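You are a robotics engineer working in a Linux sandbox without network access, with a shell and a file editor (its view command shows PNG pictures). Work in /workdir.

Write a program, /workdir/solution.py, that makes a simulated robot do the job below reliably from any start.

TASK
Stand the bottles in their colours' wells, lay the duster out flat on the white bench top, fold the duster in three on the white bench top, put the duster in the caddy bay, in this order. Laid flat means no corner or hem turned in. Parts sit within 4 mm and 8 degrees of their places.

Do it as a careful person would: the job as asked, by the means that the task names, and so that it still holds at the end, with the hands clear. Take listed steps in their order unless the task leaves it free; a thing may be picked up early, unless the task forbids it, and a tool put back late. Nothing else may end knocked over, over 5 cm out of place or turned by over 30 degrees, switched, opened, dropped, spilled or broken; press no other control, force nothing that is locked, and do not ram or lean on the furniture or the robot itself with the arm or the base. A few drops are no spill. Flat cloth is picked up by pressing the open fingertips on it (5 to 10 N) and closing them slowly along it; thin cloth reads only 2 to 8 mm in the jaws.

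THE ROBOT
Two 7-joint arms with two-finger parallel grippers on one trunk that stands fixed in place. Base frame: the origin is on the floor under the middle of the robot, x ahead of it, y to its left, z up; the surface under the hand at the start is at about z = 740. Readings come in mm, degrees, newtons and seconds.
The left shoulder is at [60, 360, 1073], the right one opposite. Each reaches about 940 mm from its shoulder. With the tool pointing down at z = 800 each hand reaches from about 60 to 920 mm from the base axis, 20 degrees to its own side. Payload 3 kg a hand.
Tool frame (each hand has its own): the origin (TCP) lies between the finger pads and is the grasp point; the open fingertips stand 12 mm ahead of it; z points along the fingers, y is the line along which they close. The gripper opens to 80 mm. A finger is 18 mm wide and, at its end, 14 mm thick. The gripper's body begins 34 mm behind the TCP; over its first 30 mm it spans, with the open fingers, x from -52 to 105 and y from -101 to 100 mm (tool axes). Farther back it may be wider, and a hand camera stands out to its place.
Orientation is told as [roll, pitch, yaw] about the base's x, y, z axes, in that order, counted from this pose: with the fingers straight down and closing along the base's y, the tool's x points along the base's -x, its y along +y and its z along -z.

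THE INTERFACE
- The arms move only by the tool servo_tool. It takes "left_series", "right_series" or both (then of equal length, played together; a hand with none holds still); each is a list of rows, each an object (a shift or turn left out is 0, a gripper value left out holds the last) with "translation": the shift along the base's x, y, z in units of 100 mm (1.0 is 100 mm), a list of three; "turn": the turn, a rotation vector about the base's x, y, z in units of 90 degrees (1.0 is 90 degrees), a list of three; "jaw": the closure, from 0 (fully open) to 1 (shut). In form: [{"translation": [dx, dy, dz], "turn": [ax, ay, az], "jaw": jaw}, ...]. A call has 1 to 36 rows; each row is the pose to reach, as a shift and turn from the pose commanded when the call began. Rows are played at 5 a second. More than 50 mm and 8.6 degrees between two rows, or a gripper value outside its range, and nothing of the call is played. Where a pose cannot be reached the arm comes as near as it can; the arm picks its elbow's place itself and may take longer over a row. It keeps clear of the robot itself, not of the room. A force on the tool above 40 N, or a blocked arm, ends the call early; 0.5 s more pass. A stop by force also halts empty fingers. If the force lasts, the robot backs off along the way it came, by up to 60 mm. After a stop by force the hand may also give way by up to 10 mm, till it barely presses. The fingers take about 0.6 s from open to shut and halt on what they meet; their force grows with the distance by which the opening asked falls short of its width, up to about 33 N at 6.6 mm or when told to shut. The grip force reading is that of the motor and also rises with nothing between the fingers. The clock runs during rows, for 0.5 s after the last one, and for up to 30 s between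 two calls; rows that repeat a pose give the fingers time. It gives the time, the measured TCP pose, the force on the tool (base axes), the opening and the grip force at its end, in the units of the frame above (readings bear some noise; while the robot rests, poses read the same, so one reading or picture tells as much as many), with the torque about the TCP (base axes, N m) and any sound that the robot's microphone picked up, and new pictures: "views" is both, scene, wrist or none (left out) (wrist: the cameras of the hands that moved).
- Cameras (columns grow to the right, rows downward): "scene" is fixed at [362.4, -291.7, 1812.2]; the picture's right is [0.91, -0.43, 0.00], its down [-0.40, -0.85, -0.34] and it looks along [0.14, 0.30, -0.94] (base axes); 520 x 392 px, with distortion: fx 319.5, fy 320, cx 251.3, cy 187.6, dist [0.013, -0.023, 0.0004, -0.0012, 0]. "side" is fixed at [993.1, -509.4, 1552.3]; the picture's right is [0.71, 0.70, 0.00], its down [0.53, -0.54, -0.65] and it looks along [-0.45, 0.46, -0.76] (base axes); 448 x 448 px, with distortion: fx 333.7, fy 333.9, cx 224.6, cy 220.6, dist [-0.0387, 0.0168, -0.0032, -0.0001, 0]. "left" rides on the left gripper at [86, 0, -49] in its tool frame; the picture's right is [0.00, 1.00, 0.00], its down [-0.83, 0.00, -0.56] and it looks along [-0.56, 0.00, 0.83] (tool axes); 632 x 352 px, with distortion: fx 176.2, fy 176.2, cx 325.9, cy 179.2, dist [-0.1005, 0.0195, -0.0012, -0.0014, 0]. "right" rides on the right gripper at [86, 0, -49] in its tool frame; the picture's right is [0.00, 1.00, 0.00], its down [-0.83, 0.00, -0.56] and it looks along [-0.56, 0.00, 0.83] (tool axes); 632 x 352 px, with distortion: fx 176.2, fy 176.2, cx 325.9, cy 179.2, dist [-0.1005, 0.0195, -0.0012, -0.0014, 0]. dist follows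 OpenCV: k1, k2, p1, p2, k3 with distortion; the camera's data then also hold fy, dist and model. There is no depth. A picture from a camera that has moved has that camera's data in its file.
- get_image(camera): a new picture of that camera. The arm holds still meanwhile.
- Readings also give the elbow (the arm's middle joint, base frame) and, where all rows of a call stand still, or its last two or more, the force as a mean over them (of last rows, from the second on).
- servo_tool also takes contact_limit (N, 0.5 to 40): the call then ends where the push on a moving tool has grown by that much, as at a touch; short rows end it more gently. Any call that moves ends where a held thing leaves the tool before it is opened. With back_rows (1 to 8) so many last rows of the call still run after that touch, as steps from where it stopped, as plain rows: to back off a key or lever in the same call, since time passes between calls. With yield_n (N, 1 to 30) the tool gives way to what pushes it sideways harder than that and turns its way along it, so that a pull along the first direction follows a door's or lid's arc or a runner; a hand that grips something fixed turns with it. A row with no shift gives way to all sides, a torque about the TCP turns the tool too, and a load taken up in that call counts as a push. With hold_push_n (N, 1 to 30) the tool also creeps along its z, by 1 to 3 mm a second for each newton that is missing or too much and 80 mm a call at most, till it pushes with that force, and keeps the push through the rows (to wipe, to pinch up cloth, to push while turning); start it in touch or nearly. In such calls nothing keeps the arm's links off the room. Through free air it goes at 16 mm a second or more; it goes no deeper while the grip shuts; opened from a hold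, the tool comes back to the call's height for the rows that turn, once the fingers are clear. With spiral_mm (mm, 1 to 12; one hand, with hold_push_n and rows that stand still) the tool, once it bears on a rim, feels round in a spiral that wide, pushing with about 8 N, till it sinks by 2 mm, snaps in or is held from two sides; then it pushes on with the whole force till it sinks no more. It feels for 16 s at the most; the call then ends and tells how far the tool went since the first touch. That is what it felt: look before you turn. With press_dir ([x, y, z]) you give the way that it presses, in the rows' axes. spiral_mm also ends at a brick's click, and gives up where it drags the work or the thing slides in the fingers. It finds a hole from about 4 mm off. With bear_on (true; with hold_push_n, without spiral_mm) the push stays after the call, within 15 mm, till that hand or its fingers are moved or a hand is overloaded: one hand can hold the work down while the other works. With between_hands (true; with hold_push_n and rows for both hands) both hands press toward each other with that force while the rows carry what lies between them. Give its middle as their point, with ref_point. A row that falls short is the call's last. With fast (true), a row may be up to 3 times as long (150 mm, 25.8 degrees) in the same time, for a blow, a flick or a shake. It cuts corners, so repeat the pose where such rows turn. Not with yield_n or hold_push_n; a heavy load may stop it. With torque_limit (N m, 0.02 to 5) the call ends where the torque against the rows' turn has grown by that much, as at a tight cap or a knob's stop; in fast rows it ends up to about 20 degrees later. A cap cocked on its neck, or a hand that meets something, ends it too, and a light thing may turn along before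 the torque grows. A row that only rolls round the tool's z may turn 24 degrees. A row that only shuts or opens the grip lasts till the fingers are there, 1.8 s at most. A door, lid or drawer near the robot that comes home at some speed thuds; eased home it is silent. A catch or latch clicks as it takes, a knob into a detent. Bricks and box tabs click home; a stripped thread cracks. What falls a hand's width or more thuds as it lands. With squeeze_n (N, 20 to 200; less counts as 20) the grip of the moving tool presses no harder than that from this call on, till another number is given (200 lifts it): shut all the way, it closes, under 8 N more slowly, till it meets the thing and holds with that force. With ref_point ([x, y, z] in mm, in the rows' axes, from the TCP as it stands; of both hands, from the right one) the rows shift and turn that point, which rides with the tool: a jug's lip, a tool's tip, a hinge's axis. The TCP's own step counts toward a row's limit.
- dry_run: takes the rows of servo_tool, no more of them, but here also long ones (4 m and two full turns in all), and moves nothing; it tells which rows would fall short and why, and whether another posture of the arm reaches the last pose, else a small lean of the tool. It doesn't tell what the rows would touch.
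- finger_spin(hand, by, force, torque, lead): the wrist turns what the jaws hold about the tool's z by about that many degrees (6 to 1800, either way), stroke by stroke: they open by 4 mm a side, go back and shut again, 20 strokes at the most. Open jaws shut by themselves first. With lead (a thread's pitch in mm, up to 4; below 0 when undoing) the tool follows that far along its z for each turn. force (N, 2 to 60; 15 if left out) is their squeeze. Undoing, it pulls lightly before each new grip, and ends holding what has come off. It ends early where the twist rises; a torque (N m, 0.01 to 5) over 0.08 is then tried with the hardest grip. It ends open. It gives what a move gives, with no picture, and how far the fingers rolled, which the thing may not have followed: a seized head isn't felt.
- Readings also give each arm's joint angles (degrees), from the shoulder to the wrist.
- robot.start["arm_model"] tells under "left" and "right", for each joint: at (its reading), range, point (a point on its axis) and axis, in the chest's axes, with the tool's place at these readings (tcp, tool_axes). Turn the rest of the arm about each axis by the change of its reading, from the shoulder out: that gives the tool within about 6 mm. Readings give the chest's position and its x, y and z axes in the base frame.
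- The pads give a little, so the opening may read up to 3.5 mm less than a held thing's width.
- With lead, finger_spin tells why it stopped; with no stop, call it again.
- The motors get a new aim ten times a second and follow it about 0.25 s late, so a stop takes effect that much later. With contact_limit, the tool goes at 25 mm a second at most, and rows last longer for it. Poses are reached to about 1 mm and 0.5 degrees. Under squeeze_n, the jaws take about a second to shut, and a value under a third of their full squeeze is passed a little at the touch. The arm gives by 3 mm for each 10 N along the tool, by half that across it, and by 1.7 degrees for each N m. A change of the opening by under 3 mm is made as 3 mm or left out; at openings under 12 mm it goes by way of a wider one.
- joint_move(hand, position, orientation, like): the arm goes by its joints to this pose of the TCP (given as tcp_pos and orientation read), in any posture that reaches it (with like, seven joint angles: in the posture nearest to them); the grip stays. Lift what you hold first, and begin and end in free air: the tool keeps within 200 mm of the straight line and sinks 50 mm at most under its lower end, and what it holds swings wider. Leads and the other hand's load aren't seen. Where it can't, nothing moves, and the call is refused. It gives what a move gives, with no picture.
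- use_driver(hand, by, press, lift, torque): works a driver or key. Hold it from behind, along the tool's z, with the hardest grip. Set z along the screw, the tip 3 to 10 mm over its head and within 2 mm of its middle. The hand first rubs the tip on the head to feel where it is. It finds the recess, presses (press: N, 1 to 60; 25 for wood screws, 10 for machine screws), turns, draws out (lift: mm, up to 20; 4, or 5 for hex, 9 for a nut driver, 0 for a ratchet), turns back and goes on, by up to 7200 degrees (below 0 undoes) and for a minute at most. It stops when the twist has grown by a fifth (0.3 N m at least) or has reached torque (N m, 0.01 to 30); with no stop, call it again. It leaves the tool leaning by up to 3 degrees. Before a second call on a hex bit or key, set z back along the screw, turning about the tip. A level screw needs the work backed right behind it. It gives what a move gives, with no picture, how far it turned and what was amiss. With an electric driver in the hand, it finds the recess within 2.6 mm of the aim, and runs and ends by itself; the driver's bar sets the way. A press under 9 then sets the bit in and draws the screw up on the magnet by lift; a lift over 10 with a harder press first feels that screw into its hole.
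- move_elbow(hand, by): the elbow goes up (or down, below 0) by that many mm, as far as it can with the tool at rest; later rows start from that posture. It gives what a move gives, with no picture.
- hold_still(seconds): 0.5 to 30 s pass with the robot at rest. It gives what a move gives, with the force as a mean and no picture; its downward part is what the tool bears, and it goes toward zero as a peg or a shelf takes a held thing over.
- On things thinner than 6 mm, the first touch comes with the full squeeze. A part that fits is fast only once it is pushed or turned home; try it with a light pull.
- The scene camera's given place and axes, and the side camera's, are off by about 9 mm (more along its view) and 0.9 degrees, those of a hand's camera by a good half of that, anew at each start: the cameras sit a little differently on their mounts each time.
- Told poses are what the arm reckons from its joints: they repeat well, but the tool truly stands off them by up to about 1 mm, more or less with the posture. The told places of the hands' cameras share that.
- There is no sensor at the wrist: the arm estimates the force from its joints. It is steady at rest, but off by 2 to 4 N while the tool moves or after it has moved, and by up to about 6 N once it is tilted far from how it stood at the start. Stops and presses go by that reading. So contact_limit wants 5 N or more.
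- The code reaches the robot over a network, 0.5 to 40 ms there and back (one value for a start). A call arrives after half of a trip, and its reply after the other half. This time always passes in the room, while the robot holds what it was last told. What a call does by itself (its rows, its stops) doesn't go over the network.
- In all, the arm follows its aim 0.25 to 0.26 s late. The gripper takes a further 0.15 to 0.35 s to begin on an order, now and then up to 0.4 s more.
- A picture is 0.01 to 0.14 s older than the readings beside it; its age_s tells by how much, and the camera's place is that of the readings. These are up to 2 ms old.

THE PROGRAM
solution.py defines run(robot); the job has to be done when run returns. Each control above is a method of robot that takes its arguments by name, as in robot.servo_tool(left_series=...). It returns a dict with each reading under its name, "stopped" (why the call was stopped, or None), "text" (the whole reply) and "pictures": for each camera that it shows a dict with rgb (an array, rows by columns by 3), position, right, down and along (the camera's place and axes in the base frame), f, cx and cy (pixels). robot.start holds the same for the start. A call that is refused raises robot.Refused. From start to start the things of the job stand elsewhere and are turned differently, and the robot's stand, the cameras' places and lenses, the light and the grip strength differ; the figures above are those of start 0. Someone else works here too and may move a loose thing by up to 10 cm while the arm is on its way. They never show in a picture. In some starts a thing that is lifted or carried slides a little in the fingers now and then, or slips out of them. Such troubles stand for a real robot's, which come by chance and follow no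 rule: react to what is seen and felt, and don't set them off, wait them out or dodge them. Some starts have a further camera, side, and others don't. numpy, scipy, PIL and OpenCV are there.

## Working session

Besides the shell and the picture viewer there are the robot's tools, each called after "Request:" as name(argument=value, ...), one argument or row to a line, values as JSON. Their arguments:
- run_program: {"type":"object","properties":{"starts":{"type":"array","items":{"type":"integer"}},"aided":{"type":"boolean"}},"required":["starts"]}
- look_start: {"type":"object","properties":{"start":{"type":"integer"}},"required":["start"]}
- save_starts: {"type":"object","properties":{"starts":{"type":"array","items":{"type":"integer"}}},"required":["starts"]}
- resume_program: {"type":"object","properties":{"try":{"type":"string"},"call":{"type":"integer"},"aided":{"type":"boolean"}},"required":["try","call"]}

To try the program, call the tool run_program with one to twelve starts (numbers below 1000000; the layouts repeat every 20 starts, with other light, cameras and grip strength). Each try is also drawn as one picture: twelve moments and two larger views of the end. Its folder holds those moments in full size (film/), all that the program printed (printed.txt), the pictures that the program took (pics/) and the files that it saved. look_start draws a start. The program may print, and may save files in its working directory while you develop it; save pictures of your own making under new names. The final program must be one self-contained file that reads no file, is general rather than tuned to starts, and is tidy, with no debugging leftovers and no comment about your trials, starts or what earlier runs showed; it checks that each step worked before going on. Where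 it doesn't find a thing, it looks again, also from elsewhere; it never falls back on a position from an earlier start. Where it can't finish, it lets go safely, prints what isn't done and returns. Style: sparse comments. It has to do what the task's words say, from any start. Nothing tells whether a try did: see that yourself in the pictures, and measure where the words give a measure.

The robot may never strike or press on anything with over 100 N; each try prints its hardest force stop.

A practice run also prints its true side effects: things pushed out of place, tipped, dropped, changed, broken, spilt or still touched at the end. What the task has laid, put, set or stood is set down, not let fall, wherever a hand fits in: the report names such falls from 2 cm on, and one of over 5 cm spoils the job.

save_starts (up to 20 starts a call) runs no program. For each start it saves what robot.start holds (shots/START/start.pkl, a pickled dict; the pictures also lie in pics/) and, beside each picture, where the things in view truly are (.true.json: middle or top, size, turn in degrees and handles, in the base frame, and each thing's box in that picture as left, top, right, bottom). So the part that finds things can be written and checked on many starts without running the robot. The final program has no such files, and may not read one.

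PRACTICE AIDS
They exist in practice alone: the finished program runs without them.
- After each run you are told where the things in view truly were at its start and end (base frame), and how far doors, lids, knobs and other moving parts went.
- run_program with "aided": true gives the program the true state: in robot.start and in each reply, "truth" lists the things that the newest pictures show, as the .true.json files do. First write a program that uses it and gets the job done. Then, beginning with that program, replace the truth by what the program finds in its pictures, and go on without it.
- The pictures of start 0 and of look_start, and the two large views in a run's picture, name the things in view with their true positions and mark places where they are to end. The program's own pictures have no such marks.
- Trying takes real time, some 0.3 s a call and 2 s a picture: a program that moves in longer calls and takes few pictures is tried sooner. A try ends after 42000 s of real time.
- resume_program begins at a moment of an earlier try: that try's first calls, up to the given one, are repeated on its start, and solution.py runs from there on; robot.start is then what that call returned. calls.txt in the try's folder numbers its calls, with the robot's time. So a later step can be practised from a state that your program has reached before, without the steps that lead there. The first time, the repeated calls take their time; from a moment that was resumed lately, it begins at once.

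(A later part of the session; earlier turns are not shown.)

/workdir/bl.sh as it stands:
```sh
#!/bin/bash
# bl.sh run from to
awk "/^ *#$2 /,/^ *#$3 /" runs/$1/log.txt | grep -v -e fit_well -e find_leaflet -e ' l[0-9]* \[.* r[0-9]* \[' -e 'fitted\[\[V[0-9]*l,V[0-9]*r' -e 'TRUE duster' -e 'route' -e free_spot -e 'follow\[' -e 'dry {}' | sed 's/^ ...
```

```bash
cd /workdir; cat src/a_motion.py; cat src/z_run.py
```

```text
"""Stands the bottles in their wells, lays the duster flat, folds it in three and puts it in the caddy bay.

A pose is (x, y, z, yaw, pitch, roll) of a tool point in the base frame, in mm and degrees.
"""
import contextlib
import itertools
from collections import namedtuple

import cv2
import numpy as np
from scipy import ndimage
from scipy.optimize import least_squares
from scipy.sparse.csgraph import dijkstra
from scipy.spatial.transform import Rotation

HANDS = ('left', 'right')
OTHER = {'left': 'right', 'right': 'left'}
SHOULDER = {'left': np.array([60.0, 360.0]), 'right': np.array([60.0, -360.0])}
MIDDLE_YAW = {'left': -50.0, 'right': 75.0}
PARK = {'left': [430, 460, 1080, 0, 0, 0], 'right': [430, -440, 1080, 0, 0, 0]}
POSTURE = [0, -30, 0, 145, 0, 65, 0]
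PADS = np.array([[1.0, -44.8, 1.1], [1.0, 44.8, 1.1]])
HAND_OUTLINE = np.array([(x, side * y) for x, y in ((-52, 25), (-32, 100), (32, 100), (105, 30)) for side in (-1, 1)])
UP = np.array([0.0, 0.0, 1.0, 0.0, 0.0, 0.0])
BENCH = 740.0
HOVER_Z, TRAVEL_Z = BENCH + 188, BENCH + 340

HUES = {'red': 4, 'yellow': 45, 'green': 132, 'blue': 221}
SATURATIONS = {'red': 0.68, 'yellow': 0.78, 'green': 0.46, 'blue': 0.6}
# Bottle sections: bottom height and radius, top height and radius, whether coloured.
BOTTLE = ((0.5, 22.4, 48, 22.6, 1), (48, 23.0, 98, 23.0, 0), (98, 22.6, 104, 22.6, 1), (104, 22.6, 118, 11.5, 1),
          (118, 11.0, 127, 11.0, 1), (126.8, 13.7, 143, 13.7, 0), (143, 6.0, 156, 6.0, 0))
BOTTLE_RADIUS, CAP_HEIGHT = 23.0, 131.0
STANDING, LEVEL, LYING = (20, 20, 0, 0, 0), (20, 20, 0, 20, 0), (30, 30, 20, 40, 30)
CADDY_HALF, CADDY_TOP, CADDY_FLOOR = np.array([160.0, 112.5]), 794.0, 744.0
WELL_RADIUS, WELL_PITCH, WELL_ROW = 31.5, 77.3, -73.5
BAY_ROW, BAY_HALF = 37.0, np.array([155.0, 70.0])
DUSTER_LENGTH, DUSTER_WIDTH, PINCH = 270.0, 243.0, 30.0

# A pinch beside a corner: how far along the side, how much cloth lies under the outer finger, and the opening.
Bite = namedtuple('Bite', 'run inset opening')
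# A grip on a fallen bottle: the hand's pose and opening, how far from the foot, and the bottle's width there.
Hold = namedtuple('Hold', 'pose opening height width')


class Failed(Exception):
    """A step that cannot be finished."""


class Retry(Exception):
    """A move did not go as planned: let go, look again and start the step anew."""


def unit(v):
    return np.asarray(v, float) / max(np.linalg.norm(v), 1e-9)


def heading(v):
    return np.degrees(np.arctan2(v[1], v[0]))


def toward(degrees):
    return np.array([np.cos(np.radians(degrees)), np.sin(np.radians(degrees))])


def across(v):
    return np.array([-v[1], v[0]])


def at_height(xy, z):
    xy = np.asarray(xy, float)
    return np.concatenate([xy[..., :2], np.full(xy.shape[:-1] + (1,), z)], -1)


def pose(xy, z, yaw=0.0, pitch=0.0, roll=0.0):
    return np.array([xy[0], xy[1], z, yaw, pitch, roll], float)


def tool_axes(p):
    return Rotation.from_euler('ZYX', p[3:], degrees=True).as_matrix() @ np.diag([-1.0, 1.0, -1.0])


def under_hand(p):
    return p[:2] + np.linspace(HAND_OUTLINE[:, None], HAND_OUTLINE, 5).reshape(-1, 2) @ tool_axes(p)[:2, :2].T


def wrist_yaw(hand, yaw):
    return (yaw - MIDDLE_YAW[hand] + 180) % 360 - 180 + MIDDLE_YAW[hand]


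def nearest_hands(xy):
    return sorted(HANDS, key=lambda hand: np.linalg.norm(xy[:2] - SHOULDER[hand]))


class Arms:
    """Moves the hands through poses and keeps the latest readings."""

    def __init__(self, robot):
        self.robot, self.now = robot, robot.start

    def pose(self, hand):
        roll, pitch, yaw = self.now[hand + '_orientation']
        return np.array([*self.now[hand + '_tcp_pos'], wrist_yaw(hand, yaw), pitch, roll], float)

    def raised(self, hand, z):
        p = self.pose(hand)
        return pose(p, z, *p[3:])

    def width(self, hand):
        return self.now[hand + '_gripper_width']

    def force(self, hand):
        return np.array(self.now[hand + '_contact_force'], float)

    def series(self, hand, poses, opening=None):
        start = self.pose(hand)
        jaw = {} if opening is None else {'jaw': 1 - opening / 80}
        turns = [Rotation.from_matrix(tool_axes(p) @ tool_axes(start).T).as_rotvec(degrees=True) for p in poses]
        return [{'translation': ((p[:3] - start[:3]) / 100).tolist(), 'turn': (turn / 90).tolist(), **jaw}
                for p, turn in zip(poses, turns)]

    def subdivide(self, ways, step, turn):
        """Rows (row, hand, pose) that take the hands through their waypoints together."""
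        marks = np.array([[self.pose(hand), *np.atleast_2d(way)] for hand, way in ways.items()]).swapaxes(0, 1)
        rows = []
        for a, b, limit in zip(marks, marks[1:], np.broadcast_to(step, len(marks) - 1)):
            shift, swing = np.linalg.norm((b - a).reshape(-1, 2, 3), axis=2).max(0)
            rows += list(np.linspace(a, b, 1 + int(np.ceil(max(shift / limit, swing / turn, 0.1))))[1:])
        return np.array(rows)

    def reaches(self, ways):
        rows = self.subdivide(ways, 250, 45)
        series = {hand + '_series': self.series(hand, rows[:, k]) for k, hand in enumerate(ways)}
        try:
            return not any('short' in key for key in self.robot.dry_run(**series))
        except self.robot.Refused:
            return False

    def move(self, ways, step=45.0, turn=7.5, opening=None, rest=0, views='none', **options):
        """Plays the waypoints of one or both hands; tells whether they got to the end."""
        rows = self.subdivide(ways, step, turn)
        rows = np.concatenate([rows] + [rows[-1:]] * rest)
        while len(rows):
            small_turn = np.abs(rows[:36, :, 3:] - rows[0, :, 3:]).sum(2).max(1) < 160
            part, rows = np.split(rows, [int(np.cumprod(small_turn).sum())])
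            series = {hand + '_series': self.series(hand, part[:, k], opening) for k, hand in enumerate(ways)}
            self.now = self.robot.servo_tool(**series, views='none' if len(rows) else views, **options)
            missed = max(np.linalg.norm(self.pose(hand)[:3] - part[-1, k, :3]) for k, hand in enumerate(ways))
            if self.now['stopped'] or missed > (4.5 if any('out of reach' in key for key in self.now) else 15):
                return False
        return True

    def stay(self, hands, rows=1, opening=None, **options):
        row = {} if opening is None else {'jaw': 1 - opening / 80}
        self.now = self.robot.servo_tool(**{hand + '_series': [row] * rows for hand in hands}, **options)

    def bear_down(self, hands, push):
        for _ in range(4):
            self.stay(hands, 6, hold_push_n=push)
            if all(self.force(hand)[2] > push - 2 for hand in hands):
                break

    def twist(self, hand):
        return abs(self.now[hand + '_joint angles'][2])

    def park(self, *hands):
        """Takes the hands out of the way, and the arms back to an upright posture."""
        def away(hand):
            return np.abs(self.pose(hand) - PARK[hand]).max() > 10

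        def eased(hand):
            here = self.pose(hand)
            outward = here[:2] - SHOULDER[hand]
            shift = np.clip(500 - np.linalg.norm(outward), -100, 100) * unit(outward)
            return [pose(here[:2] + shift, z, here[3]) for z in (max(here[2], HOVER_Z), 1030)]

        ways = {hand: [self.raised(hand, max(self.pose(hand)[2], 1030)), PARK[hand]] for hand in hands if away(hand)}
        if ways and not self.move(ways):
            self.move({hand: eased(hand) for hand in ways})
        for hand in hands:
            if self.pose(hand)[2] > BENCH + 130 and (away(hand) or self.twist(hand) > 35):
                with contextlib.suppress(self.robot.Refused):
                    self.now = self.robot.joint_move(hand=hand, position=PARK[hand][:3], orientation=[0, 0, 0], like=POSTURE)

    def ready(self, hand):
        self.park(OTHER[hand], *[hand] * (self.twist(hand) > 50))


def run(robot):
    arms = Arms(robot)
    bench = Bench(arms)
    work, undone = BottleWork(arms, bench), 'the bottles are not all in their wells, and the duster is not put away'
    try:
        bench.explore()
        work.run()
        work, undone = DusterWork(arms, bench), 'the duster does not lie folded in the bay'
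        work.run()
    except Exception as trouble:
        print(f'Not done: {undone} ({trouble or type(trouble).__name__}).')
        with contextlib.suppress(robot.Refused):
            work.let_go()
    arms.park(*HANDS)
```

```bash
cd /workdir; cat src/d_bench.py; cat src/debug.py; cat src/run_drop.py; cat src/run_all.py
```

```text
class Bench:
    """What has been seen of the bench and the things on it, and the ways between them."""

    SURVEY = (((400, 400, 15), (420, -400, 15)), ((470, 170, 20), (470, -130, 20)),
              ((560, 150, -5), (560, -150, -5)), ((640, 330, 25), (620, -330, 25)))

    def __init__(self, arms):
        self.arms = arms
        self.mounts = {hand: np.zeros(6) for hand in HANDS}
        self.edge = self.caddy = self.leaflet = self.cloth = None
        self.bottles = {}

    def view(self, hand):
        picture = self.arms.now.get('pictures', {}).get(hand)
        if picture is None:
            picture = self.arms.robot.get_image(camera=hand)['pictures'][hand]
        return View(picture, self.arms.pose(hand), self.arms.width(hand), self.mounts[hand])

    def look(self, ways, **options):
        self.arms.move(ways, rest=2, views='wrist', **options)
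        return [self.view(hand) for hand in ways]

    def sweep(self, shift=0):
        arms = self.arms
        arms.move({hand: arms.raised(hand, TRAVEL_Z) for hand in HANDS})
        return [view for stations in self.SURVEY for view in self.look(
            {hand: pose((x + shift, y), TRAVEL_Z, 0, pitch) for hand, (x, y, pitch) in zip(HANDS, stations)}, opening=80)]

    def explore(self):
        """Calibrates the hand cameras on their finger pads and on the wells, and finds everything."""
        for shift in (0, 60, -50):
            views, pads = self.sweep(shift), {}
            for k, hand in enumerate(HANDS):
                pads[hand] = find_pads(views[k::2])
                if pads[hand] is not None:
                    self.mounts[hand] = least_squares(lambda m: mount_error(views[k], pads[hand], m), np.zeros(6)).x
                views[k::2] = [View(view.picture, view.hand_pose, 80, self.mounts[hand]) for view in views[k::2]]
            wells, self.edge = find_wells(views[1::2]), find_edge(views)
            if not any(found is None for found in (wells, self.edge, *pads.values())):
                break
        else:
            raise Failed('the caddy or the edge of the bench was not found')
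        row = np.mean(list(wells.values()), 0)
        close = [self.look({'right': pose(row + offset, HOVER_Z, yaw, pitch)})[0]
                 for offset, yaw, pitch in (((0, 40), 75, 10), ((0, -40), -75, 10), ((50, 0), 0, 25))]
        self.mounts['right'], wells = fit_mount(close, pads['right'], self.mounts['right'], wells)
        self.caddy = Caddy(wells, views[1::2])
        self.take_stock(views)

    def take_stock(self, views):
        self.leaflet = find_leaflet(views, self.edge, self.caddy)
        for colour in HUES:
            home = self.home(colour)
            self.bottles[colour] = home if stands_in_well(views, home) else find_bottle(views, colour)
        self.cloth = cloth_mask(views, WORKSPACE, self.caddy, BENCH + 10)
        if self.bottles['red']:
            self.cloth &= self.bottles['red'].distance(WORKSPACE.xy) > 8

    def home(self, colour):
        return Bottle(colour, at_height(self.caddy.well(colour), CADDY_FLOOR + CAP_HEIGHT))

    def survey(self, shift=0):
        self.arms.park(*HANDS)
        views = self.sweep(shift)
        self.caddy.follow(views[1::2])
        self.take_stock(views)

    def obstacles(self, lift=0, without=None):
        """For each cell, how far it is from whatever stands higher than lift."""
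        grid = WORKSPACE
        blocked = self.cloth.astype(np.uint8) * (lift < 60)
        blocked[-1] = 1
        if self.leaflet is not None:
            beside = unit(self.leaflet[3] - self.leaflet[0]) * np.array([[-25], [-130], [130], [25]])
            cv2.fillConvexPoly(blocked, ((self.leaflet + beside - grid.low) / grid.cell)[:, ::-1].astype(np.int32), 1)
        distances = [grid.cell * (ndimage.distance_transform_edt(blocked == 0) - ndimage.distance_transform_edt(blocked))]
        if lift < 60:
            distances.append(self.caddy.distance(grid.xy))
        distances += [bottle.distance(grid.xy) for bottle in self.others(without) if bottle.cap[2] + 30 > BENCH + lift]
        return np.min(distances, 0)

    def clearance(self, lift=0, without=None):
        return np.minimum(self.obstacles(lift, without), WORKSPACE.xy[..., 0] - self.edge)

    def off_leaflet(self, place):
        return WORKSPACE.read(self.obstacles(200), under_hand(place)).min() > -0.45 * (min(place[2] - BENCH, 60) + 34)

    def others(self, colour):
        return [bottle for bottle in self.bottles.values() if bottle and bottle.colour != colour]

    def finger_room(self, xy, z, colour):
        """How far these points are from the other bottles and, below its top, from the caddy's walls."""
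        walls = np.maximum(self.caddy.in_bay(xy), self.caddy.distance(xy)).min() if z < CADDY_TOP + 3 else np.inf
        return min([walls] + [other.distance(xy).min() for other in self.others(colour)])

    def floor(self, xy):
        return CADDY_FLOOR if self.caddy.distance(xy) == 0 else BENCH

    def free_spot(self, near, room, hands, without=None, reach=740):
        grid = WORKSPACE
        cost = np.linalg.norm(grid.xy - near, axis=-1) + 20 * np.maximum(room - self.clearance(0, without), 0)
        cost[self.caddy.local(grid.xy)[..., 1] < CADDY_HALF[1]] = np.inf
        for hand in hands:
            radius = np.linalg.norm(grid.xy - SHOULDER[hand], axis=-1)
            cost[(radius < 320) | (radius > reach)] = np.inf
        return grid.xy.reshape(-1, 2)[cost.argmin()]

    def route(self, hand, start, goal, clearance):
        """Waypoints of a short way on which a carried bottle touches nothing, or None."""
        grid = WORKSPACE
        nodes = grid.xy[::10, ::10].reshape(-1, 2)
        radius = np.linalg.norm(nodes - SHOULDER[hand], axis=1)
        nodes = np.vstack([start, goal, nodes[(radius > 300) & (radius < 770) & (grid.read(clearance, nodes) > 32)]])
        lengths = np.linalg.norm(nodes[:, None] - nodes, axis=-1)
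        first, second = np.nonzero(lengths < 260)
        room = grid.read(clearance, np.linspace(nodes[first], nodes[second], 30))
        costs = np.zeros_like(lengths)
        costs[first, second] = 15 + lengths[first, second] * (1 + (np.maximum(55 - room, 0) / 8) ** 3).mean(0)
        came_from = dijkstra(costs, indices=1, return_predecessors=True)[1]
        chain = [0]
        while came_from[chain[-1]] >= 0:
            chain.append(came_from[chain[-1]])
        way = nodes[chain]
        trace = np.linspace(way[:-1], way[1:], 60)
        needed = np.minimum(31, grid.read(clearance, start) - 5 + 0.2 * np.linalg.norm(trace - start, axis=-1))
        return way if len(way) > 1 and (grid.read(clearance, trace) >= needed).all() else None


import time, pickle, traceback, sys
np.set_printoptions(precision=1, suppress=True, linewidth=190)
LOG = open('log.txt', 'w')
def log(*a): print(*a, file=LOG, flush=True)
def fmt(x):
    if isinstance(x, Bottle): return f'<{x.colour} {x.cap} ax{(x.axis*57.3)[:2]} q={x.quality:.2f}>'
    if isinstance(x, np.ndarray): return str(x).replace('\n', '') if x.size < 40 else f'arr{x.shape}'
    if isinstance(x, (list, tuple)): return '[' + ','.join(fmt(y) for y in x[:9]) + ']'
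    if isinstance(x, dict): return '{' + ','.join(f'{k}:{fmt(v)}' for k, v in x.items()) + '}'
    if isinstance(x, (float, np.floating)): return f'{x:.2f}'
    if isinstance(x, View): return 'V%s' % getattr(x, 'n', '')
    if hasattr(x, 'dbg'): return x.dbg()
    return str(x)[:40]
DEPTH = [0]; G = {}
def trace(cls, name, pre=True):
    f = getattr(cls, name) if cls else globals()[name]
    def w(*a, **k):
        args = fmt(a[1:] if cls else a)
        if pre: log('  ' * DEPTH[0] + f'{name}{args}')
        DEPTH[0] += 1
        try: r = f(*a, **k)
        except (Retry, Failed) as e:
            if not hasattr(e, 'seen'):
                e.seen = 1; tb = traceback.extract_tb(e.__traceback__)[-1]; m = f'!! {type(e).__name__} {e} in {tb.name}:{tb.lineno} call {G["n"]}'; log(m); print(f'!{tb.name}@{G["n"]}', end=' ')
            raise
        finally: DEPTH[0] -= 1
        if r is not None or not pre: log('  ' * DEPTH[0] + f'{name}{"" if pre else args} -> {fmt(r)}')
        return r
    if cls: setattr(cls, name, w)
    else: globals()[name] = w
class Spy:
    def __init__(s, robot): s.r = robot; s.start = robot.start; s.Refused = robot.Refused; G['n'] = G.get('n0', 0); G['spy'] = s; s.T = {}
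    def __getattr__(s, name):
        def call(**k):
            r = getattr(s.r, name)(**k); G['n'] += 1
            if name == 'dry_run': log('  ' * DEPTH[0] + f'#{G["n"]} dry', {a: str(b)[:200] for a, b in r.items() if 'short' in a}); return r
            t = '  ' * DEPTH[0] + f'#{G["n"]} t={r.get("time")} '
            for h in HANDS:
                if h + '_series' in k: t += f'{h[0]}{len(k[h+"_series"])} {np.array(r[h+"_tcp_pos"])}{np.array(r[h+"_orientation"])[::-1].round()} F{np.array(r[h+"_contact_force"]).round()} w={r[h+"_gripper_width"]} q3={r[h+"_joint angles"][2]:.0f} '
            extra = {a: str(b)[:150] for a, b in r.items() if a not in s.start and a not in ('text', 'stopped', 'truth', 'pictures') and 'mean' not in a and 'allow' not in a and 'stop' not in a}
            log(t, (r['stopped'] or '')[:110], extra or '')
            if r['stopped'] and 'left the tool' in r['stopped']: print(f'SLIP@{G["n"]}', end=' ')
            if r.get('pictures'):
                for th in r.get('truth', []):
                    key = th.get('own_corners') or [th.get('centre'), th.get('tilt')]
                    if s.T.get(th['name'], (None,))[0] != key and 'centre' in th: log('  ' * DEPTH[0] + '   TRUE', th['name'], th['centre'], th.get('tilt', ''), th.get('own_corners', ''), th.get('lies_open', ''), th.get('top_z', ''))
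                    s.T[th['name']] = (key, th)
            return r
        return call
_view = Bench.view
def view(self, hand):
    v = _view(self, hand); v.n = f'{G["n"]}{hand[0]}'
    pickle.dump(({**v.picture, 'rgb': cv2.imencode('.png', v.picture['rgb'][..., ::-1])[1]}, v.hand_pose, self.arms.width(hand), self.mounts[hand], {k: t[1] for k, t in G['spy'].T.items()}), open(f'v{G["n"]:03d}{hand[0]}.pkl', 'wb'))
    return v
Bench.view = view
def save_state(bench, name='state.pkl'):
    pickle.dump(dict(mounts=bench.mounts, edge=bench.edge, leaflet=bench.leaflet, caddy=bench.caddy.__dict__, n=G['n']), open(name, 'wb'))
for n in ('advance', 'pick', 'carry', 'in_hand', 'set_down', 'insert', 'stand_up', 'let_go', 'relay', 'make_room', 'lay_at', 'can_swing'): trace(BottleWork, n)
for n in ('survey', 'route', 'free_spot'): trace(Bench, n)
for n in ('fit_well', 'find_bottle', 'find_leaflet', 'find_edge', 'fit_mount'): trace(None, n, False)
trace(Caddy, 'follow')
def _dbg(s): return f'<D mid{s.middle} {s.length:.0f}x{s.width:.0f} ax{heading(s.long_axis):.0f} open={s.openness():.3f} nc={len(s.corners)} hem={s.hem.mean():.2f}>'
Duster.dbg = _dbg
for n in [n for n, f in vars(DusterWork).items() if callable(f) and n not in ('__init__', 'carry', 'spot', 'run', 'holds', 'has_room', 'press', 'release', 'grips', 'abreast', 'hoist', 'thirds', 'can_take', 'plan_fold', 'in_place')]: trace(DusterWork, n)
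_look = DusterWork.look
def look(self, *a, **k):
    d = _look(self, *a, **k); t = G['spy'].T.get('duster', (0, {}))[1]
    print(f'L{G["n"]} {d.length:.0f}x{d.width:.0f} o={d.openness():.2f}/{t.get("lies_open")} c{len(d.corners)} k{sum(map(len, d.creases()))} b{len(d.blunt_corners())} z{t.get("top_z", 740) - 740:.0f}', end='; ')
    G.setdefault('looks', []).append((G['n'], d.middle)); pickle.dump(G['looks'], open('looks.pkl', 'wb'))
    return d
DusterWork.look = look
def _say(name, f):
    g = getattr(DusterWork, name)
    def w(self, *a, **k):
        print(f(*a), end=' '); return g(self, *a, **k)
    setattr(DusterWork, name, w)
_say('drag', lambda *a: 'DRAG'); _say('smooth', lambda *a: 'SMOOTH'); _say('fold', lambda *a: 'FOLD'); _say('hang_out', lambda *a: 'HANG'); _say('stow', lambda *a: 'STOW')
_say('take', lambda g, i: '<%.0f>' % heading(-across(g['left'][2] - g['right'][2])))
_say('spread', lambda *a: 'FLIP' if a[-1] else 'SAME')
_flap = Duster.flap
def flap(self, d):
    r = _flap(self, d); print(f'flap {r:.0f}', end=' '); return r
Duster.flap = flap
_init = Duster.__init__
def init(self, views, near, caddy, z=BENCH + 3):
    _init(self, views, near, caddy, z)
    if z > BENCH + 5:
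        t = G['spy'].T.get('duster', (0, {'centre': [0, 0]}))[1]
        print('BAY', (caddy.local(self.middle) - (0, BAY_ROW)).round(), (caddy.local(t['centre']) - (0, BAY_ROW)).round(), f'{self.length:.0f}x{self.width:.0f} a{heading(self.long_axis):.0f}', t.get('lies_open'), end='; ')
Duster.__init__ = init
for n in ('roll', 'clear_away'): trace(BottleWork, n)
trace(Bottle, 'fitted', False)
def _tag(name, tag):
    g = getattr(BottleWork, name)
    def w(self, *a, **k):
        G['tags'] = G.get('tags', '') + tag; return g(self, *a, **k)
    setattr(BottleWork, name, w)
for n, t in dict(roll='R', clear_away='C', stand_up='u', insert='I', relay='y', set_down='s', let_go='!').items(): _tag(n, t)
_lay = BottleWork.lay_at
def lay(self, *a):
    r = _lay(self, *a); G['tags'] += 'L' if r else ''; return r
BottleWork.lay_at = lay
NAMES = dict(blue='glass cleaner bottle', red='bath cleaner bottle', yellow='wood polish bottle', green='air freshener bottle')
def topple(work, rng, kind):
    arms, bench, hand = work.arms, work.bench, 'right'; caddy = bench.caddy
    colour = rng.choice(list(HUES)); arms.park('right')
    if not work.pick(hand, bench.bottles[colour], 0, 0): work.pick(hand, bench.bottles[colour], 0, 0)
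    work.carry(hand, colour, caddy.place(caddy.wells[colour] + (0, 110)), 0)
    for _ in range(40):
        if kind == 'bay': foot = caddy.place((rng.uniform(-128, 128), BAY_ROW + rng.uniform(-42, 42)))
        elif kind == 'wall': foot = caddy.place((rng.uniform(-100, 140), 140 + rng.uniform(0, 60)))
        else:
            foot = np.array([rng.uniform(bench.edge + 150, 850), rng.uniform(-300, 250)])
            if not 28 < WORKSPACE.read(bench.clearance(0, colour), foot) < 90: continue
        az = rng.uniform(-180, 180); d = toward(az)
        if kind != 'bay' and min(foot[0], foot[0] + 156 * d[0]) < bench.edge + 150: continue
        R = Rotation.from_rotvec(np.radians(27) * np.r_[across(d), 0]); yaw, pitch, roll = R.as_euler('ZYX', degrees=True)
        p = at_height(foot, bench.floor(foot) + 14) + R.apply((0, 0, CAP_HEIGHT + 3)); goal = np.r_[p, yaw, pitch, roll]
        if any(o.distance(under_hand(goal) + 25 * d).min() < -5 for o in bench.others(colour)): continue
        if bench.finger_room(foot + 26 * d, 0, colour) < 25: continue
        if not bench.off_leaflet(goal): continue
        way = [arms.raised(hand, 990), pose(goal, 990, *goal[3:]), goal + 60 * UP]
        if arms.reaches({hand: way + [goal]}): break
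    else: raise Retry
    work.shift(hand, way, step=25); arms.move({hand: goal}, step=4, contact_limit=6)
    arms.stay([hand], opening=80); arms.stay([hand], 8); work.release(hand)
    return colour
def run(robot):
    t0 = time.time(); par = __import__('json').load(open('/workdir/dev/par.json'))
    arms = Arms(Spy(robot)); bench = Bench(arms)
    rng = np.random.default_rng(int(robot.start['pictures']['left']['rgb'].sum()) + par['seed'])
    try:
        bench.explore(); save_state(bench)
        work = BottleWork(arms, bench); work.run()
        print('seated', G['n'], G['tags'])
        for kind in par['kinds']:
            colour = None
            try: colour = topple(work, rng, kind)
            except Retry: work.let_go()
            bench.survey(); G['tags'] = ''; n = G['n']
            if colour:
                t = G['spy'].T[NAMES[colour]][1]; b = bench.bottles[colour]
                print(kind, n, colour, bench.caddy.local(t['centre']).round(), t['centre'][2], t['tilt'], b and f'az{heading(b.axis):.0f} q{b.quality:.2f} e{np.linalg.norm(b.at(78) - t["centre"]):.0f}', end=' ')
            work.run(); print('ok', G['tags'], G['n'] - n)
        arms.park(*HANDS)
    except Failed as e: print('FAILED', e, G['tags'])
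    print('real', round(time.time() - t0))
def run(robot):
    t0 = time.time()
    arms = Arms(Spy(robot)); bench = Bench(arms)
    try:
        bench.explore(); save_state(bench)
        work = BottleWork(arms, bench); work.run()
        save_state(bench); work = DusterWork(arms, bench)
        print('seated', G['n'], work.spot(), end='; ')
        work.run()
        arms.park(*HANDS)
    except (Failed, Retry) as e: print('failed', e)
    print('real', round(time.time() - t0))
```

```bash
cd /workdir; ./bl.sh 047_start99 96 135 | head -90
```

```text
follow -> True
find_bottle[[V95l..],blue] -> <blue [362.1 -348.7 764 ] ax[-50.8 26.5] q=0.73>
advance[<blue [362.1 -348.7 764 ] ax[-50.8 26.5] q=0.73>]
stand_up[<blue [362.1 -348.7 764 ] ax[-50.8 26.5] q=0.73>]
#99 l7 [430.1 459.4 1079.7][0 0 0] F[-1 2 0] w=79.6 q3=-2 
#100 r9 [415.4 -376.9 927.8][-28 5 0] F[-2 -2 1] w=75.7 q3=4 
#101 r5 [487.2 -414.3 928 ][-28 5 0] F[-1 -1 2] w=75.7 q3=2 
fitted[[V100r..],[30,30,20,40,30]] -> <blue [360.6 -347.6 763.6] ax[-49.9 27.8] q=0.68>
fitted[[V100r..],[20,20,0,20,0]] -> <blue [360 -347.1 767 ] ax[-50 28] q=0.66>
can_swing[right,<blue [360 -347.1 767 ] ax[-50 28] q=0.66>]
can_swing -> False
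make_room[right,<blue [360 -347.1 767 ] ax[-50 28] q=0.66>]
can_swing[right,<blue [521.4 -145.5 763 ] ax[49.6 -28.6] q=0.00>]
can_swing -> True
lay_at[right,<blue [360 -347.1 767 ] ax[-50 28] q=0.66>,<blue [521.4 -145.5 763 ] ax[49.6 -28.6] q=0.00>,[[356.5 -345.1 770.4 -29.3 0 0 ],55,135,27],-1]
#105 r4 [356.6 -345 937.8][-29 0 0] F[-1 -3 0] w=54.6 q3=10 
#106 r36 [356.5 -344.4 790.5][-29 0 0] F[0 -1 1] w=54.6 q3=17 
#107 r8 [356.9 -345.9 770.2][-29 0 0] F[0 0 1] w=54.6 q3=-1 
#108 r1 [357 -345.9 770.2][-29 0 0] F[0 0 1] w=26.1 q3=-1 
#109 r33 [504 -171.7 938.3][127 0 0] F[-1 -2 0] w=26.1 q3=24 
#110 r11 [525.3 -147.5 797 ][150 0 0] F[0 -2 -1] w=26.1 q3=19 
#111 r20 [524.6 -147.2 766.4][150 0 0] F[0 0 0] w=26.1 q3=16 stopped in row 19 (right hand):  changed by as much as was asked
#112 r1 [524.6 -147.2 766.5][150 0 0] F[0 -1 2] w=53.8 q3=16 
#113 r9 [524.4 -147.1 937.7][150 0 0] F[-1 -2 0] w=53.8 q3=29 
lay_at -> True
advance[<blue [521.4 -145.5 763 ] ax[49.6 -28.6] q=0.00>]
stand_up[<blue [521.4 -145.5 763 ] ax[49.6 -28.6] q=0.00>]
#114 r22 [477.8 -120 930.2][-1 4 0] F[-1 -1 1] w=76.0 q3=24 
#115 r6 [468.6 -115.3 927.7][-30 5 0] F[0 -2 0] w=76.0 q3=23 
TRUE glass cleaner bottle [476, -116, 764] 90 
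#116 r5 [538 -155.4 927.4][-30 5 0] F[-1 -1 1] w=76.0 q3=19 
fitted[[V115r..],[30,30,20,40,30]] -> <blue [523 -143.3 757.7] ax[49.4 -28.3] q=0.88>
can_swing[right,<blue [523 -143.3 757.7] ax[49.4 -28.3] q=0.88>]
can_swing -> False
make_room[right,<blue [523 -143.3 757.7] ax[49.4 -28.3] q=0.88>]
can_swing[right,<blue [521.4 -145.5 763 ] ax[49.6 -28.6] q=0.00>]
can_swing -> True
lay_at[right,<blue [523 -143.3 757.7] ax[49.4 -28.3] q=0.88>,<blue [521.4 -145.5 763 ] ax[49.6 -28.6] q=0.00>,[[470.4 -113.3 770.5 -29.8 3.4 0 ],72.50,70,44.50],1]
#120 r2 [470.2 -113.1 938.5][-30 3 0] F[0 -1 0] w=72.9 q3=23 
#121 r36 [470.2 -112.5 790.3][-30 3 0] F[0 -2 1] w=72.9 q3=16 
#122 r8 [471.1 -113.6 770.8][-30 4 0] F[-2 -2 2] w=72.9 q3=15 
#123 r1 [471 -113.7 770.8][-30 4 0] F[-3 -1 1] w=44.5 q3=15 
#124 r21 [468.1 -115.4 796.6][-30 -3 0] F[0 0 -1] w=44.5 q3=15 
#125 r19 [468.6 -115.1 779.1][-30 -3 0] F[0 -1 -1] w=44.5 q3=13 stopped in row 11 (right hand):  changed by as much as was asked
#126 r1 [468.6 -115 779.2][-30 -3 0] F[-1 -1 2] w=66.3 q3=13 
#127 r8 [465.5 -113.8 937.6][-30 -3 0] F[0 -1 1] w=66.3 q3=25 
lay_at -> True
advance[<blue [521.4 -145.5 763 ] ax[49.6 -28.6] q=0.00>]
stand_up[<blue [521.4 -145.5 763 ] ax[49.6 -28.6] q=0.00>]
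#128 r5 [469.8 -114.8 928.1][-30 5 0] F[-2 -2 0] w=76.4 q3=24 
TRUE glass cleaner bottle [474, -117, 763] 90 
#129 r5 [537.1 -155.5 927.8][-30 5 0] F[-1 -1 1] w=76.4 q3=20 
fitted[[V128r..],[30,30,20,40,30]] -> <blue [520.7 -145 757.1] ax[49.3 -28.4] q=0.88>
can_swing[right,<blue [520.7 -145 757.1] ax[49.3 -28.4] q=0.88>]
can_swing -> False
make_room[right,<blue [520.7 -145 757.1] ax[49.3 -28.4] q=0.88>]
can_swing[right,<blue [521.4 -145.5 763 ] ax[49.6 -28.6] q=0.00>]
can_swing -> True
lay_at[right,<blue [520.7 -145 757.1] ax[49.3 -28.4] q=0.88>,<blue [521.4 -145.5 763 ] ax[49.6 -28.6] q=0.00>,[[468.3 -114.8 770.3 -29.9 3.6 0 ],72.50,70,44.50],1]
#133 r2 [468.6 -115.2 937.7][-30 4 0] F[-1 -1 1] w=72.5 q3=24 
#134 r36 [468.4 -114 791.2][-30 4 0] F[-1 -2 1] w=72.5 q3=17 
#135 r8 [468.1 -115.1 769.9][-30 4 0] F[-2 -2 1] w=72.5 q3=15 
```

```bash
cd /workdir; sed -n 1,428p src/b_vision.py
```

```text
CIRCLE = toward(np.arange(0, 360, 10)).T


def ramp(value, low, high):
    return np.clip((value - low) / (high - low), 0, 1)


def blur(image, sigma):
    return cv2.GaussianBlur(np.asarray(image, np.float32), (0, 0), sigma)


def known_mean(layers, least=1):
    """Mean over the layers that aren't NaN; NaN where there are too few."""
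    count = np.isfinite(layers).sum(0)
    return np.where(count >= least, np.nansum(layers, 0) / np.maximum(count, 1), np.nan)


class Grid:
    """Square cells over a part of the bench; rows run along x and columns along y."""

    def __init__(self, low, high, cell):
        self.low, self.cell = np.array(low, float), cell
        self.xy = np.stack(np.meshgrid(*(np.arange(a, b, cell) for a, b in zip(low, high)), indexing='ij'), -1)

    def read(self, layer, xy):
        index = np.clip(np.round((xy - self.low) / self.cell).astype(int), 0, np.array(layer.shape) - 1)
        return layer[index[..., 0], index[..., 1]]

    def around(self, layer, offsets):
        """At each cell, the mean of the layer at these offsets from it."""
        cells = np.round(np.asarray(offsets) / self.cell).astype(int)
        reach = np.abs(cells).max()
        kernel = np.zeros((2 * reach + 1,) * 2, np.float32)
        np.add.at(kernel, tuple((cells + reach).T), 1 / len(cells))
        seen = cv2.filter2D(np.isfinite(layer).astype(np.float32), -1, kernel)
        total = cv2.filter2D(np.nan_to_num(layer).astype(np.float32), -1, kernel)
        return np.where(seen > 0.6, total / np.maximum(seen, 0.6), np.nan)

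    def peaks(self, score, count):
        score = np.nan_to_num(score, nan=-9)
        tops = np.argwhere((score == ndimage.maximum_filter(score, int(50 / self.cell))) & (score > 0))
        return sorted(((score[i, j], self.xy[i, j]) for i, j in tops), key=lambda top: -top[0])[:count]


WORKSPACE = Grid((140, -780), (1100, 720), 4.0)


class View:
    """A hand camera's picture, balanced on the white bench, with layers that are NaN behind the fingers."""

    def __init__(self, picture, hand_pose, opening, mount):
        self.picture, self.hand_pose = picture, hand_pose
        self.remount(mount)
        rgb = picture['rgb'].astype(np.float32)
        grey = cv2.blur(rgb, (5, 5))[:230:4, ::4].reshape(-1, 3)
        grey = grey[np.argsort(grey.min(1))][int(0.8 * len(grey)):int(0.97 * len(grey))]
        self.hue, self.saturation, self.value = cv2.split(
            cv2.cvtColor(blur(rgb / np.median(grey, 0), 0.6), cv2.COLOR_RGB2HSV))
        self.hidden = np.zeros(rgb.shape[:2], np.float32)
        self.hidden[300:] = np.nan
        for side in (-1, 1):
            finger = [(x, side * (opening / 2 + y), z) for x in (-11, 11)
                      for y, z in ((-1, 14), (15, 14), (-1, -13), (12, -34), (38, -34))]
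            cv2.fillConvexPoly(self.hidden, cv2.convexHull(self.project(self.on_tool(finger)).astype(np.int32)), np.nan)

    def remount(self, mount):
        """Corrects the told camera pose by a shift and a turn in its own axes."""
        told = np.array([self.picture[axis] for axis in ('right', 'down', 'along')], float)
        self.position = self.picture['position'] + mount[:3] @ told
        self.axes = Rotation.from_rotvec(mount[3:], degrees=True).as_matrix().T @ told

    def on_tool(self, points):
        return self.hand_pose[:3] + np.asarray(points) @ tool_axes(self.hand_pose).T

    def project(self, points):
        p = self.picture
        local = (np.asarray(points, float) - self.position) @ self.axes.T
        x, y = (np.clip(local[..., k] / np.maximum(local[..., 2], 1), -3, 3) for k in (0, 1))
        k1, k2, p1, p2, k3 = p['dist']
        r = x * x + y * y
        scale = 1 + r * (k1 + r * (k2 + r * k3))
        return np.stack([p['f'] * (x * scale + 2 * p1 * x * y + p2 * (r + 2 * x * x)) + p['cx'],
                         p['fy'] * (y * scale + p1 * (r + 2 * y * y) + 2 * p2 * x * y) + p['cy']], -1)

    def sample(self, layer, points):
        uv = self.project(points).astype(np.float32)
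        return cv2.remap(layer, uv[..., 0], uv[..., 1], cv2.INTER_LINEAR, borderValue=np.nan)

    def near_hue(self, name):
        return ramp(np.abs((self.hue - HUES[name] + 180) % 360 - 180), 24, 16) + self.hidden

    def colour(self, name):
        return self.near_hue(name) * ramp(self.saturation / SATURATIONS[name], 0.12, 0.88) * ramp(self.value, 0.1, 0.2)

    def chroma(self, name):
        return self.near_hue(name) * self.saturation * self.value

    def white(self):
        return ramp(self.value * (1 - self.saturation), 0.35, 0.6) + self.hidden


def find_pads(views):
    """Pixels of the two open finger pads: the blobs that are dark in all of a camera's pictures."""
    corner = np.array([170, 200])
    patch = np.max([view.value for view in views], 0)[corner[1]:320, corner[0]:480]
    low, high = np.percentile(patch, (3, 50))
    for level in (0.25, 0.2, 0.15, 0.1):
        dark = ndimage.binary_opening(patch < low + level * (high - low), np.ones((5, 5)))
        _, _, stats, middles = cv2.connectedComponentsWithStats(dark.astype(np.uint8))
        pair = 1 + np.argsort(-stats[1:, 4])[:2]
        if len(pair) == 2 and 500 < stats[pair[1], 4] and stats[pair[0], 4] < 1.15 * stats[pair[1], 4]:
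            return middles[pair[np.argsort(middles[pair, 0])]] + corner
    return None


def mount_error(view, pads, mount):
    view.remount(mount)
    return np.r_[(view.project(view.on_tool(PADS)) - pads).ravel() / 0.4, mount / (4, 4, 7, 0.35, 0.35, 0.35)]


def rim_points(centre, radius=WELL_RADIUS):
    return at_height(centre + CIRCLE * radius, CADDY_TOP)


def rim_edges(view, colour, centre, span):
    """Where the colour falls off outward round a well: which rim points show it, their pixels and normals."""
    radii = WELL_RADIUS + np.arange(-span, span, 0.25)
    points = np.stack([rim_points(centre, radius) for radius in radii], 1)
    fall = -ndimage.gaussian_filter1d(view.sample(view.chroma(colour), points), 2, axis=1, order=1)
    steepest = np.nan_to_num(fall).argmax(1)
    good = (fall.max(1) > 0.004) & (steepest > 1) & (steepest < len(radii) - 2)
    ring = view.project(rim_points(centre))
    normal = across((np.roll(ring, 1, 0) - np.roll(ring, -1, 0)).T).T
    normal /= np.linalg.norm(normal, axis=1, keepdims=True) + 1e-9
    return good, view.project(points[np.arange(len(points)), steepest]), normal


def rim_error(view, centre, edges):
    good, pixels, normal = edges
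    return ((view.project(rim_points(centre)) - pixels) * normal).sum(1)[good]


def fit_well(views, colour, centre):
    def error(xy):
        return np.concatenate([rim_error(view, xy, found) for view, found in zip(views, edges)])

    for span in (7, 4, 3):
        edges = [rim_edges(view, colour, centre, span) for view in views]
        if len(error(centre)) < 14:
            return None
        centre = least_squares(error, centre, loss='cauchy', f_scale=0.5).x
    return centre if (np.abs(error(centre)) < 0.8).sum() >= 14 else None


def fit_mount(views, pads, mount, wells):
    """Refines a camera's mount and the wells together, from views of them at several turns of the wrist."""
    def error(x):
        errors = [3 * mount_error(view, pads, x[:6]) / np.sqrt(len(views)) for view in views]
        return np.concatenate(errors + [rim_error(view, x[6 + 2 * k:8 + 2 * k], found) for view, k, found in edges])

    state, edges = np.concatenate([mount, *wells.values()]), []
    for span in (8, 4, 3):
        error(state)
        edges = [(view, k, rim_edges(view, colour, state[6 + 2 * k:8 + 2 * k], span))
                 for view in views for k, colour in enumerate(wells)]
        state = least_squares(error, state, loss='soft_l1', f_scale=0.7).x
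    return state[:6], dict(zip(wells, state[6:].reshape(-1, 2)))


def paint(view, solids, box):
    """Draws convex solids (points, shade), the last one in front, into a box of the view's pixels."""
    low, high = box
    canvas = np.zeros(4 * (high - low)[::-1], np.uint8)
    for points, shade in solids:
        fine = (view.project(points) - low + 0.5) * 4 - 0.5
        cv2.fillConvexPoly(canvas, cv2.convexHull(np.round(fine * 8).astype(np.int32)), 255 * shade, cv2.LINE_8, 3)
    return cv2.resize(canvas, None, fx=0.25, fy=0.25, interpolation=cv2.INTER_AREA) / np.float32(255)


def match(views, layers, shape, leeway, blurs=(3, 2, 1)):
    """Fits shape(view, change) to a layer of each view; gives the change and how well the best views agree."""
    def patches(margin):
        for view, layer in zip(views, layers):
            pixels = view.project(np.concatenate([points for points, _ in shape(view, change)]))
            low = np.maximum(pixels.min(0) - margin, 0).astype(int)
            high = np.minimum(pixels.max(0) + margin, layer.shape[::-1]).astype(int)
            if (high - low).min() > margin + 4:
                yield view, (low, high), layer[low[1]:high[1], low[0]:high[0]]

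    def error(x):
        misfit = [blur(np.nan_to_num(blur(paint(view, shape(view, x), box), 0.8) - seen), sigma).ravel()
                  for view, box, seen in parts]
        return np.concatenate(misfit + [x[free] / leeway[free]])

    leeway = np.array(leeway, float)
    free, change = leeway > 0, np.zeros(len(leeway))
    for sigma in blurs:
        parts = list(patches(8 + 3 * sigma))
        for _ in range(4):
            slopes = np.array([error(change + d) - error(change - d) for d in np.eye(len(free))[free] * sigma / 2])
            step = np.linalg.lstsq(slopes.T, error(change), rcond=None)[0]
            change[free] -= sigma * np.clip(step, -4, 4)
            if np.abs(step).max() < 0.15:
                break
    agreement = []
    for view, box, seen in patches(8):
        drawn = paint(view, shape(view, change), box)
        inside, fringe = seen[drawn > 0.9], seen[(drawn < 0.05) & (blur(drawn, 2.5) > 0.03)]
        if np.isfinite(inside).sum() > max(0.4 * len(inside), 20) and np.isfinite(fringe).any():
            agreement.append(np.nanmean(inside) - np.nanmean(fringe))
    return change, sum(sorted(agreement)[-3:]) / min(len(views), 3)


class Bottle:
    """A bottle's colour, the middle of its cap and its axis from foot to cap."""

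    BANDS, BLANKS = (10, 24, 38, 102, 106, 110), (-14, 58, 72, 86, 136)

    def __init__(self, colour, cap, axis=(0, 0, 1)):
        self.colour, self.cap, self.axis, self.quality = colour, np.array(cap, float), unit(axis), 0.0

    @staticmethod
    def layer(view, colour):
        return view.colour(colour)

    def at(self, height):
        return self.cap + (height - CAP_HEIGHT) * self.axis

    def lean(self):
        return np.degrees(np.arccos(self.axis[2]))

    def upright(self):
        return self.lean() < 25

    def distance(self, xy):
        return np.min([np.linalg.norm(xy - self.at(h)[:2], axis=-1) for h in range(10, 150, 22)], 0) - BOTTLE_RADIUS

    def sideways(self):
        first = unit(np.cross(self.axis, (1, 0, 0) if self.axis[2] > 0.7 else (0, 0, 1)))
        return np.array([first, np.cross(first, self.axis)])

    def changed(self, change):
        return type(self)(self.colour, self.cap + change[:3], self.axis + change[3:] @ self.sideways() / CAP_HEIGHT)

    def solids(self, view):
        ring = CIRCLE @ self.sideways()
        eye = (view.position - self.at(0)) @ self.axis
        return [(np.vstack([self.at(low) + r0 * ring, self.at(high) + r1 * ring]), coloured)
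                for low, r0, high, r1, coloured in sorted(BOTTLE, key=lambda s: -abs((s[0] + s[2]) / 2 - eye))]

    def fitted(self, views, leeway, blurs=(3, 2, 1)):
        """The bottle as the views show it; leeway is for the cap's x, y, z and the foot's swing, in mm."""
        change, agreement = match(views, [self.layer(view, self.colour) for view in views],
                                  lambda view, x: self.changed(x).solids(view), leeway, blurs)
        bottle = self.changed(change)
        bottle.quality = agreement
        return bottle


class BottleOnCloth(Bottle):
    """The red bottle on the red duster, where only its label and cap stand out."""

    BANDS, BLANKS = (54, 62, 86, 94, 132, 140), (20, 30, 40, 108, 114)

    @staticmethod
    def layer(view, colour):
        own = view.colour(colour)
        return (1 - own) * ndimage.binary_fill_holes(ndimage.binary_closing(own > 0.5, iterations=4))

    def solids(self, view):
        return [(points, 1 - coloured) for points, coloured in super().solids(view)]


def stands_in_well(views, bottle):
    """Whether the views show what rises above the well's rim of a bottle that stands there."""
    def without_rim(view):
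        solids = [(rim_points(bottle.cap[:2], WELL_RADIUS + 4), 1)] + [(points, 0) for points, _ in bottle.solids(view)[1:]]
        rim = paint(view, solids, np.array([(0, 0), view.hidden.shape[::-1]]))
        return np.where(rim > 0.5, np.nan, view.colour(bottle.colour))

    change, agreement = match(views, [without_rim(view) for view in views],
                              lambda view, x: bottle.changed(x).solids(view)[1:], (3, 3, 0, 0, 0), (2, 1))
    return agreement > 0.5 and np.linalg.norm(change) < 12


def standing_guesses(views, colour, grid):
    scores = []
    for view in views:
        near = view.position[:2] - grid.xy
        near /= np.linalg.norm(near, axis=-1, keepdims=True) + 1e-9
        side = near[..., ::-1] * (-1, 1)

        def probe(layer, *spots):
            return np.mean([view.sample(layer, at_height(grid.xy + a * near + b * side, BENCH + z))
                            for a, b, z in spots], 0)

        own = view.colour(colour)
        shoulder = probe(own, (20, 0, 107), (6, 18, 108), (6, -18, 108))
        cap, beside = probe(view.white(), (0, 0, 143)), probe(own, (0, 34, 104), (0, -34, 104))
        scores.append(shoulder * (0.3 + 0.7 * cap) * (1 - 0.7 * beside))
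    return [Bottle(colour, at_height(xy, BENCH + CAP_HEIGHT))
            for _, xy in grid.peaks(known_mean(scores, min(2, len(views))) - 0.2, 3)]


def lying_guesses(views, colour, grid, kind=Bottle):
    found = []
    for z in (BENCH + 26, BENCH + 52, CADDY_TOP + 24):
        layer = known_mean([view.sample(kind.layer(view, colour), at_height(grid.xy, z)) for view in views], 2)
        for azimuth in range(0, 360, 15):
            frame = np.array([toward(azimuth), toward(azimuth + 90)])
            bands = [(s - CAP_HEIGHT, t) for s in kind.BANDS for t in (-12, 0, 12)]
            blank = [(s - CAP_HEIGHT, t) for s in kind.BLANKS for t in (-8, 8)]
            blank += [(s - CAP_HEIGHT, t) for s in (22, 102) for t in (-40, 40)]
            score = grid.around(layer, bands @ frame) - grid.around(layer, blank @ frame)
            found += [(top, kind(colour, at_height(xy, z), (*frame[0], 0))) for top, xy in grid.peaks(score, 1)]
    return [bottle for _, bottle in sorted(found, key=lambda guess: -guess[0])[:4]]


def find_bottle(views, colour, grid=WORKSPACE):
    fits = [guess.fitted(views, STANDING, (2, 1)) for guess in standing_guesses(views, colour, grid)]
    if len(views) > 1 and not any(fit.quality > 0.68 for fit in fits):
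        fits += [guess.fitted(views, LYING) for guess in fits[:2] + lying_guesses(views, colour, grid)]
        if colour == 'red' and not any(fit.quality > 0.6 for fit in fits):
            fits += [guess.fitted(views, LYING) for guess in lying_guesses(views, colour, grid, BottleOnCloth)]
    return max((fit for fit in fits if fit.quality > 0.45), key=lambda fit: fit.quality, default=None)


def rim_score(views, colour, grid):
    layers = [view.sample(view.chroma(colour), at_height(grid.xy, CADDY_TOP)) for view in views]
    rings = [sum(weight * grid.around(layer, radius * CIRCLE) for radius, weight in ((14, -0.3), (28, 1), (38, -0.7)))
             for layer in layers]
    return np.nan_to_num(known_mean(rings, min(2, len(views))))


def find_wells(views):
    """The four coloured rims that stand in a row, or None."""
    candidates = [[xy for _, xy in WORKSPACE.peaks(rim_score(views, colour, WORKSPACE), 4)] for colour in HUES]
    for row in itertools.product(*candidates):
        gaps = sorted(np.linalg.norm(a - b) for a, b in itertools.combinations(row, 2))
        if np.abs(gaps - WELL_PITCH * np.array([1, 1, 1, 2, 2, 3])).max() < 12:
            return dict(zip(HUES, row))
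    return None


class Caddy:
    """The caddy's middle, its axes (along the wells, toward the bay) and each well's place in them."""

    def __init__(self, wells, views):
        row = np.array(list(wells.values()))
        along = np.linalg.svd(row - row.mean(0))[2][0]
        along *= np.sign(along[0])

        def darkness(side):
            points = at_height([row + side * (CADDY_HALF[1] - WELL_ROW - 6)], CADDY_TOP - 15)
            return -np.nanmean([view.sample(view.value + view.hidden, points) for view in views])

        self.axes = np.array([along, max((across(along), -across(along)), key=darkness)])
        self.middle = row.mean(0) - WELL_ROW * self.axes[1]
        self.wells = {colour: self.local(xy) for colour, xy in wells.items()}

    def local(self, xy):
        return (np.asarray(xy)[..., :2] - self.middle) @ self.axes.T

    def place(self, local):
        return self.middle + np.asarray(local) @ self.axes

    def well(self, colour):
        return self.place(self.wells[colour])

    def distance(self, xy):
        return np.linalg.norm(np.maximum(np.abs(self.local(xy)) - CADDY_HALF, 0), axis=-1)

    def in_bay(self, xy):
        return (BAY_HALF - np.abs(self.local(xy) - (0, BAY_ROW))).min(-1)

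    def follow(self, views):
        """Finds the caddy anew by the rims of its wells; tells whether it did."""
        grid = Grid(self.middle - 330, self.middle + 330, 3.0)
        scores = {colour: rim_score(views, colour, grid) for colour in HUES}

        def best_place(turn):
            axes = self.axes @ (toward(turn), toward(turn + 90))
            total = sum(grid.read(scores[colour], grid.xy + self.wells[colour] @ axes) for colour in HUES)
            return total.max(), grid.xy.reshape(-1, 2)[total.argmax()], axes

        _, middle, axes = max((best_place(turn) for turn in range(-30, 31, 2)), key=lambda place: place[0])
        rims = [(local, fit_well(views, colour, middle + local @ axes)) for colour, local in self.wells.items()]
        rims = [rim for rim in rims if rim[1] is not None]
        if len(rims) < 2:
            return False
        local, seen = np.array(rims).swapaxes(0, 1)
        along = unit(np.polyfit(local[:, 0], seen, 1)[0])
        self.axes = np.array([along, across(along) * np.sign(across(along) @ axes[1])])
        self.middle = (seen - local @ self.axes).mean(0)
        return True


def find_edge(views):
    """The x of the bench's front edge."""
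    grid = WORKSPACE
    bright = known_mean([view.sample(view.white() * np.minimum(view.value, 1), at_height(grid.xy, BENCH))
                         for view in views])
    rise = np.median(np.nan_to_num(bright[4:] - bright[:-4])[:, np.abs(grid.xy[0, :, 1]) < 450], axis=1)
    return grid.xy[ndimage.gaussian_filter1d(rise, 1).argmax() + 2, 0, 0] if rise.max() > 0.1 else None


def find_leaflet(views, edge, caddy):
    """Corners of the footprint of the leaning leaflet, on whose plane all views show the same print, or None."""
    width, depth, slope = 420.0, 193.0, 0.53
    rise, side = np.meshgrid(np.arange(15, 200, 6.0), np.arange(-600, 600, 6.0), indexing='ij')
    layers = [blur(view.value, 1) - blur(view.value, 5) + view.hidden for view in views]

    def shared_print(x, turn):
        xy = (x, 0) + side[..., None] * toward(turn + 90) + rise[..., None] * slope * toward(turn)
        seen = np.array([view.sample(layer, np.dstack([xy, BENCH + rise])) for view, layer in zip(views, layers)])
        seen = np.clip(np.nan_to_num(seen), -0.1, 0.1) * (caddy.distance(xy) > 25)
        window = ndimage.uniform_filter1d((seen.sum(0) ** 2 - 1.3 * (seen ** 2).sum(0)).sum(0), int(width / 6) - 10)
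        window = ndimage.gaussian_filter1d(window, 6)
        return window.max(), x, turn, side[0, window.argmax()]

    _, x, turn, _ = max(shared_print(x, turn) for x in edge + np.arange(280, 700, 12) for turn in range(-24, 25, 6))
    score, x, turn, offset = max(shared_print(x + dx, turn + dt) for dx in range(-12, 13, 4) for dt in range(-4, 5, 2))
    if score < 0.5:
        return None
    corners = [(0, -width / 2), (depth, -width / 2), (depth, width / 2), (0, width / 2)] + np.array([0, offset])
    return (x, 0) + corners @ np.array([toward(turn), toward(turn + 90)])
```

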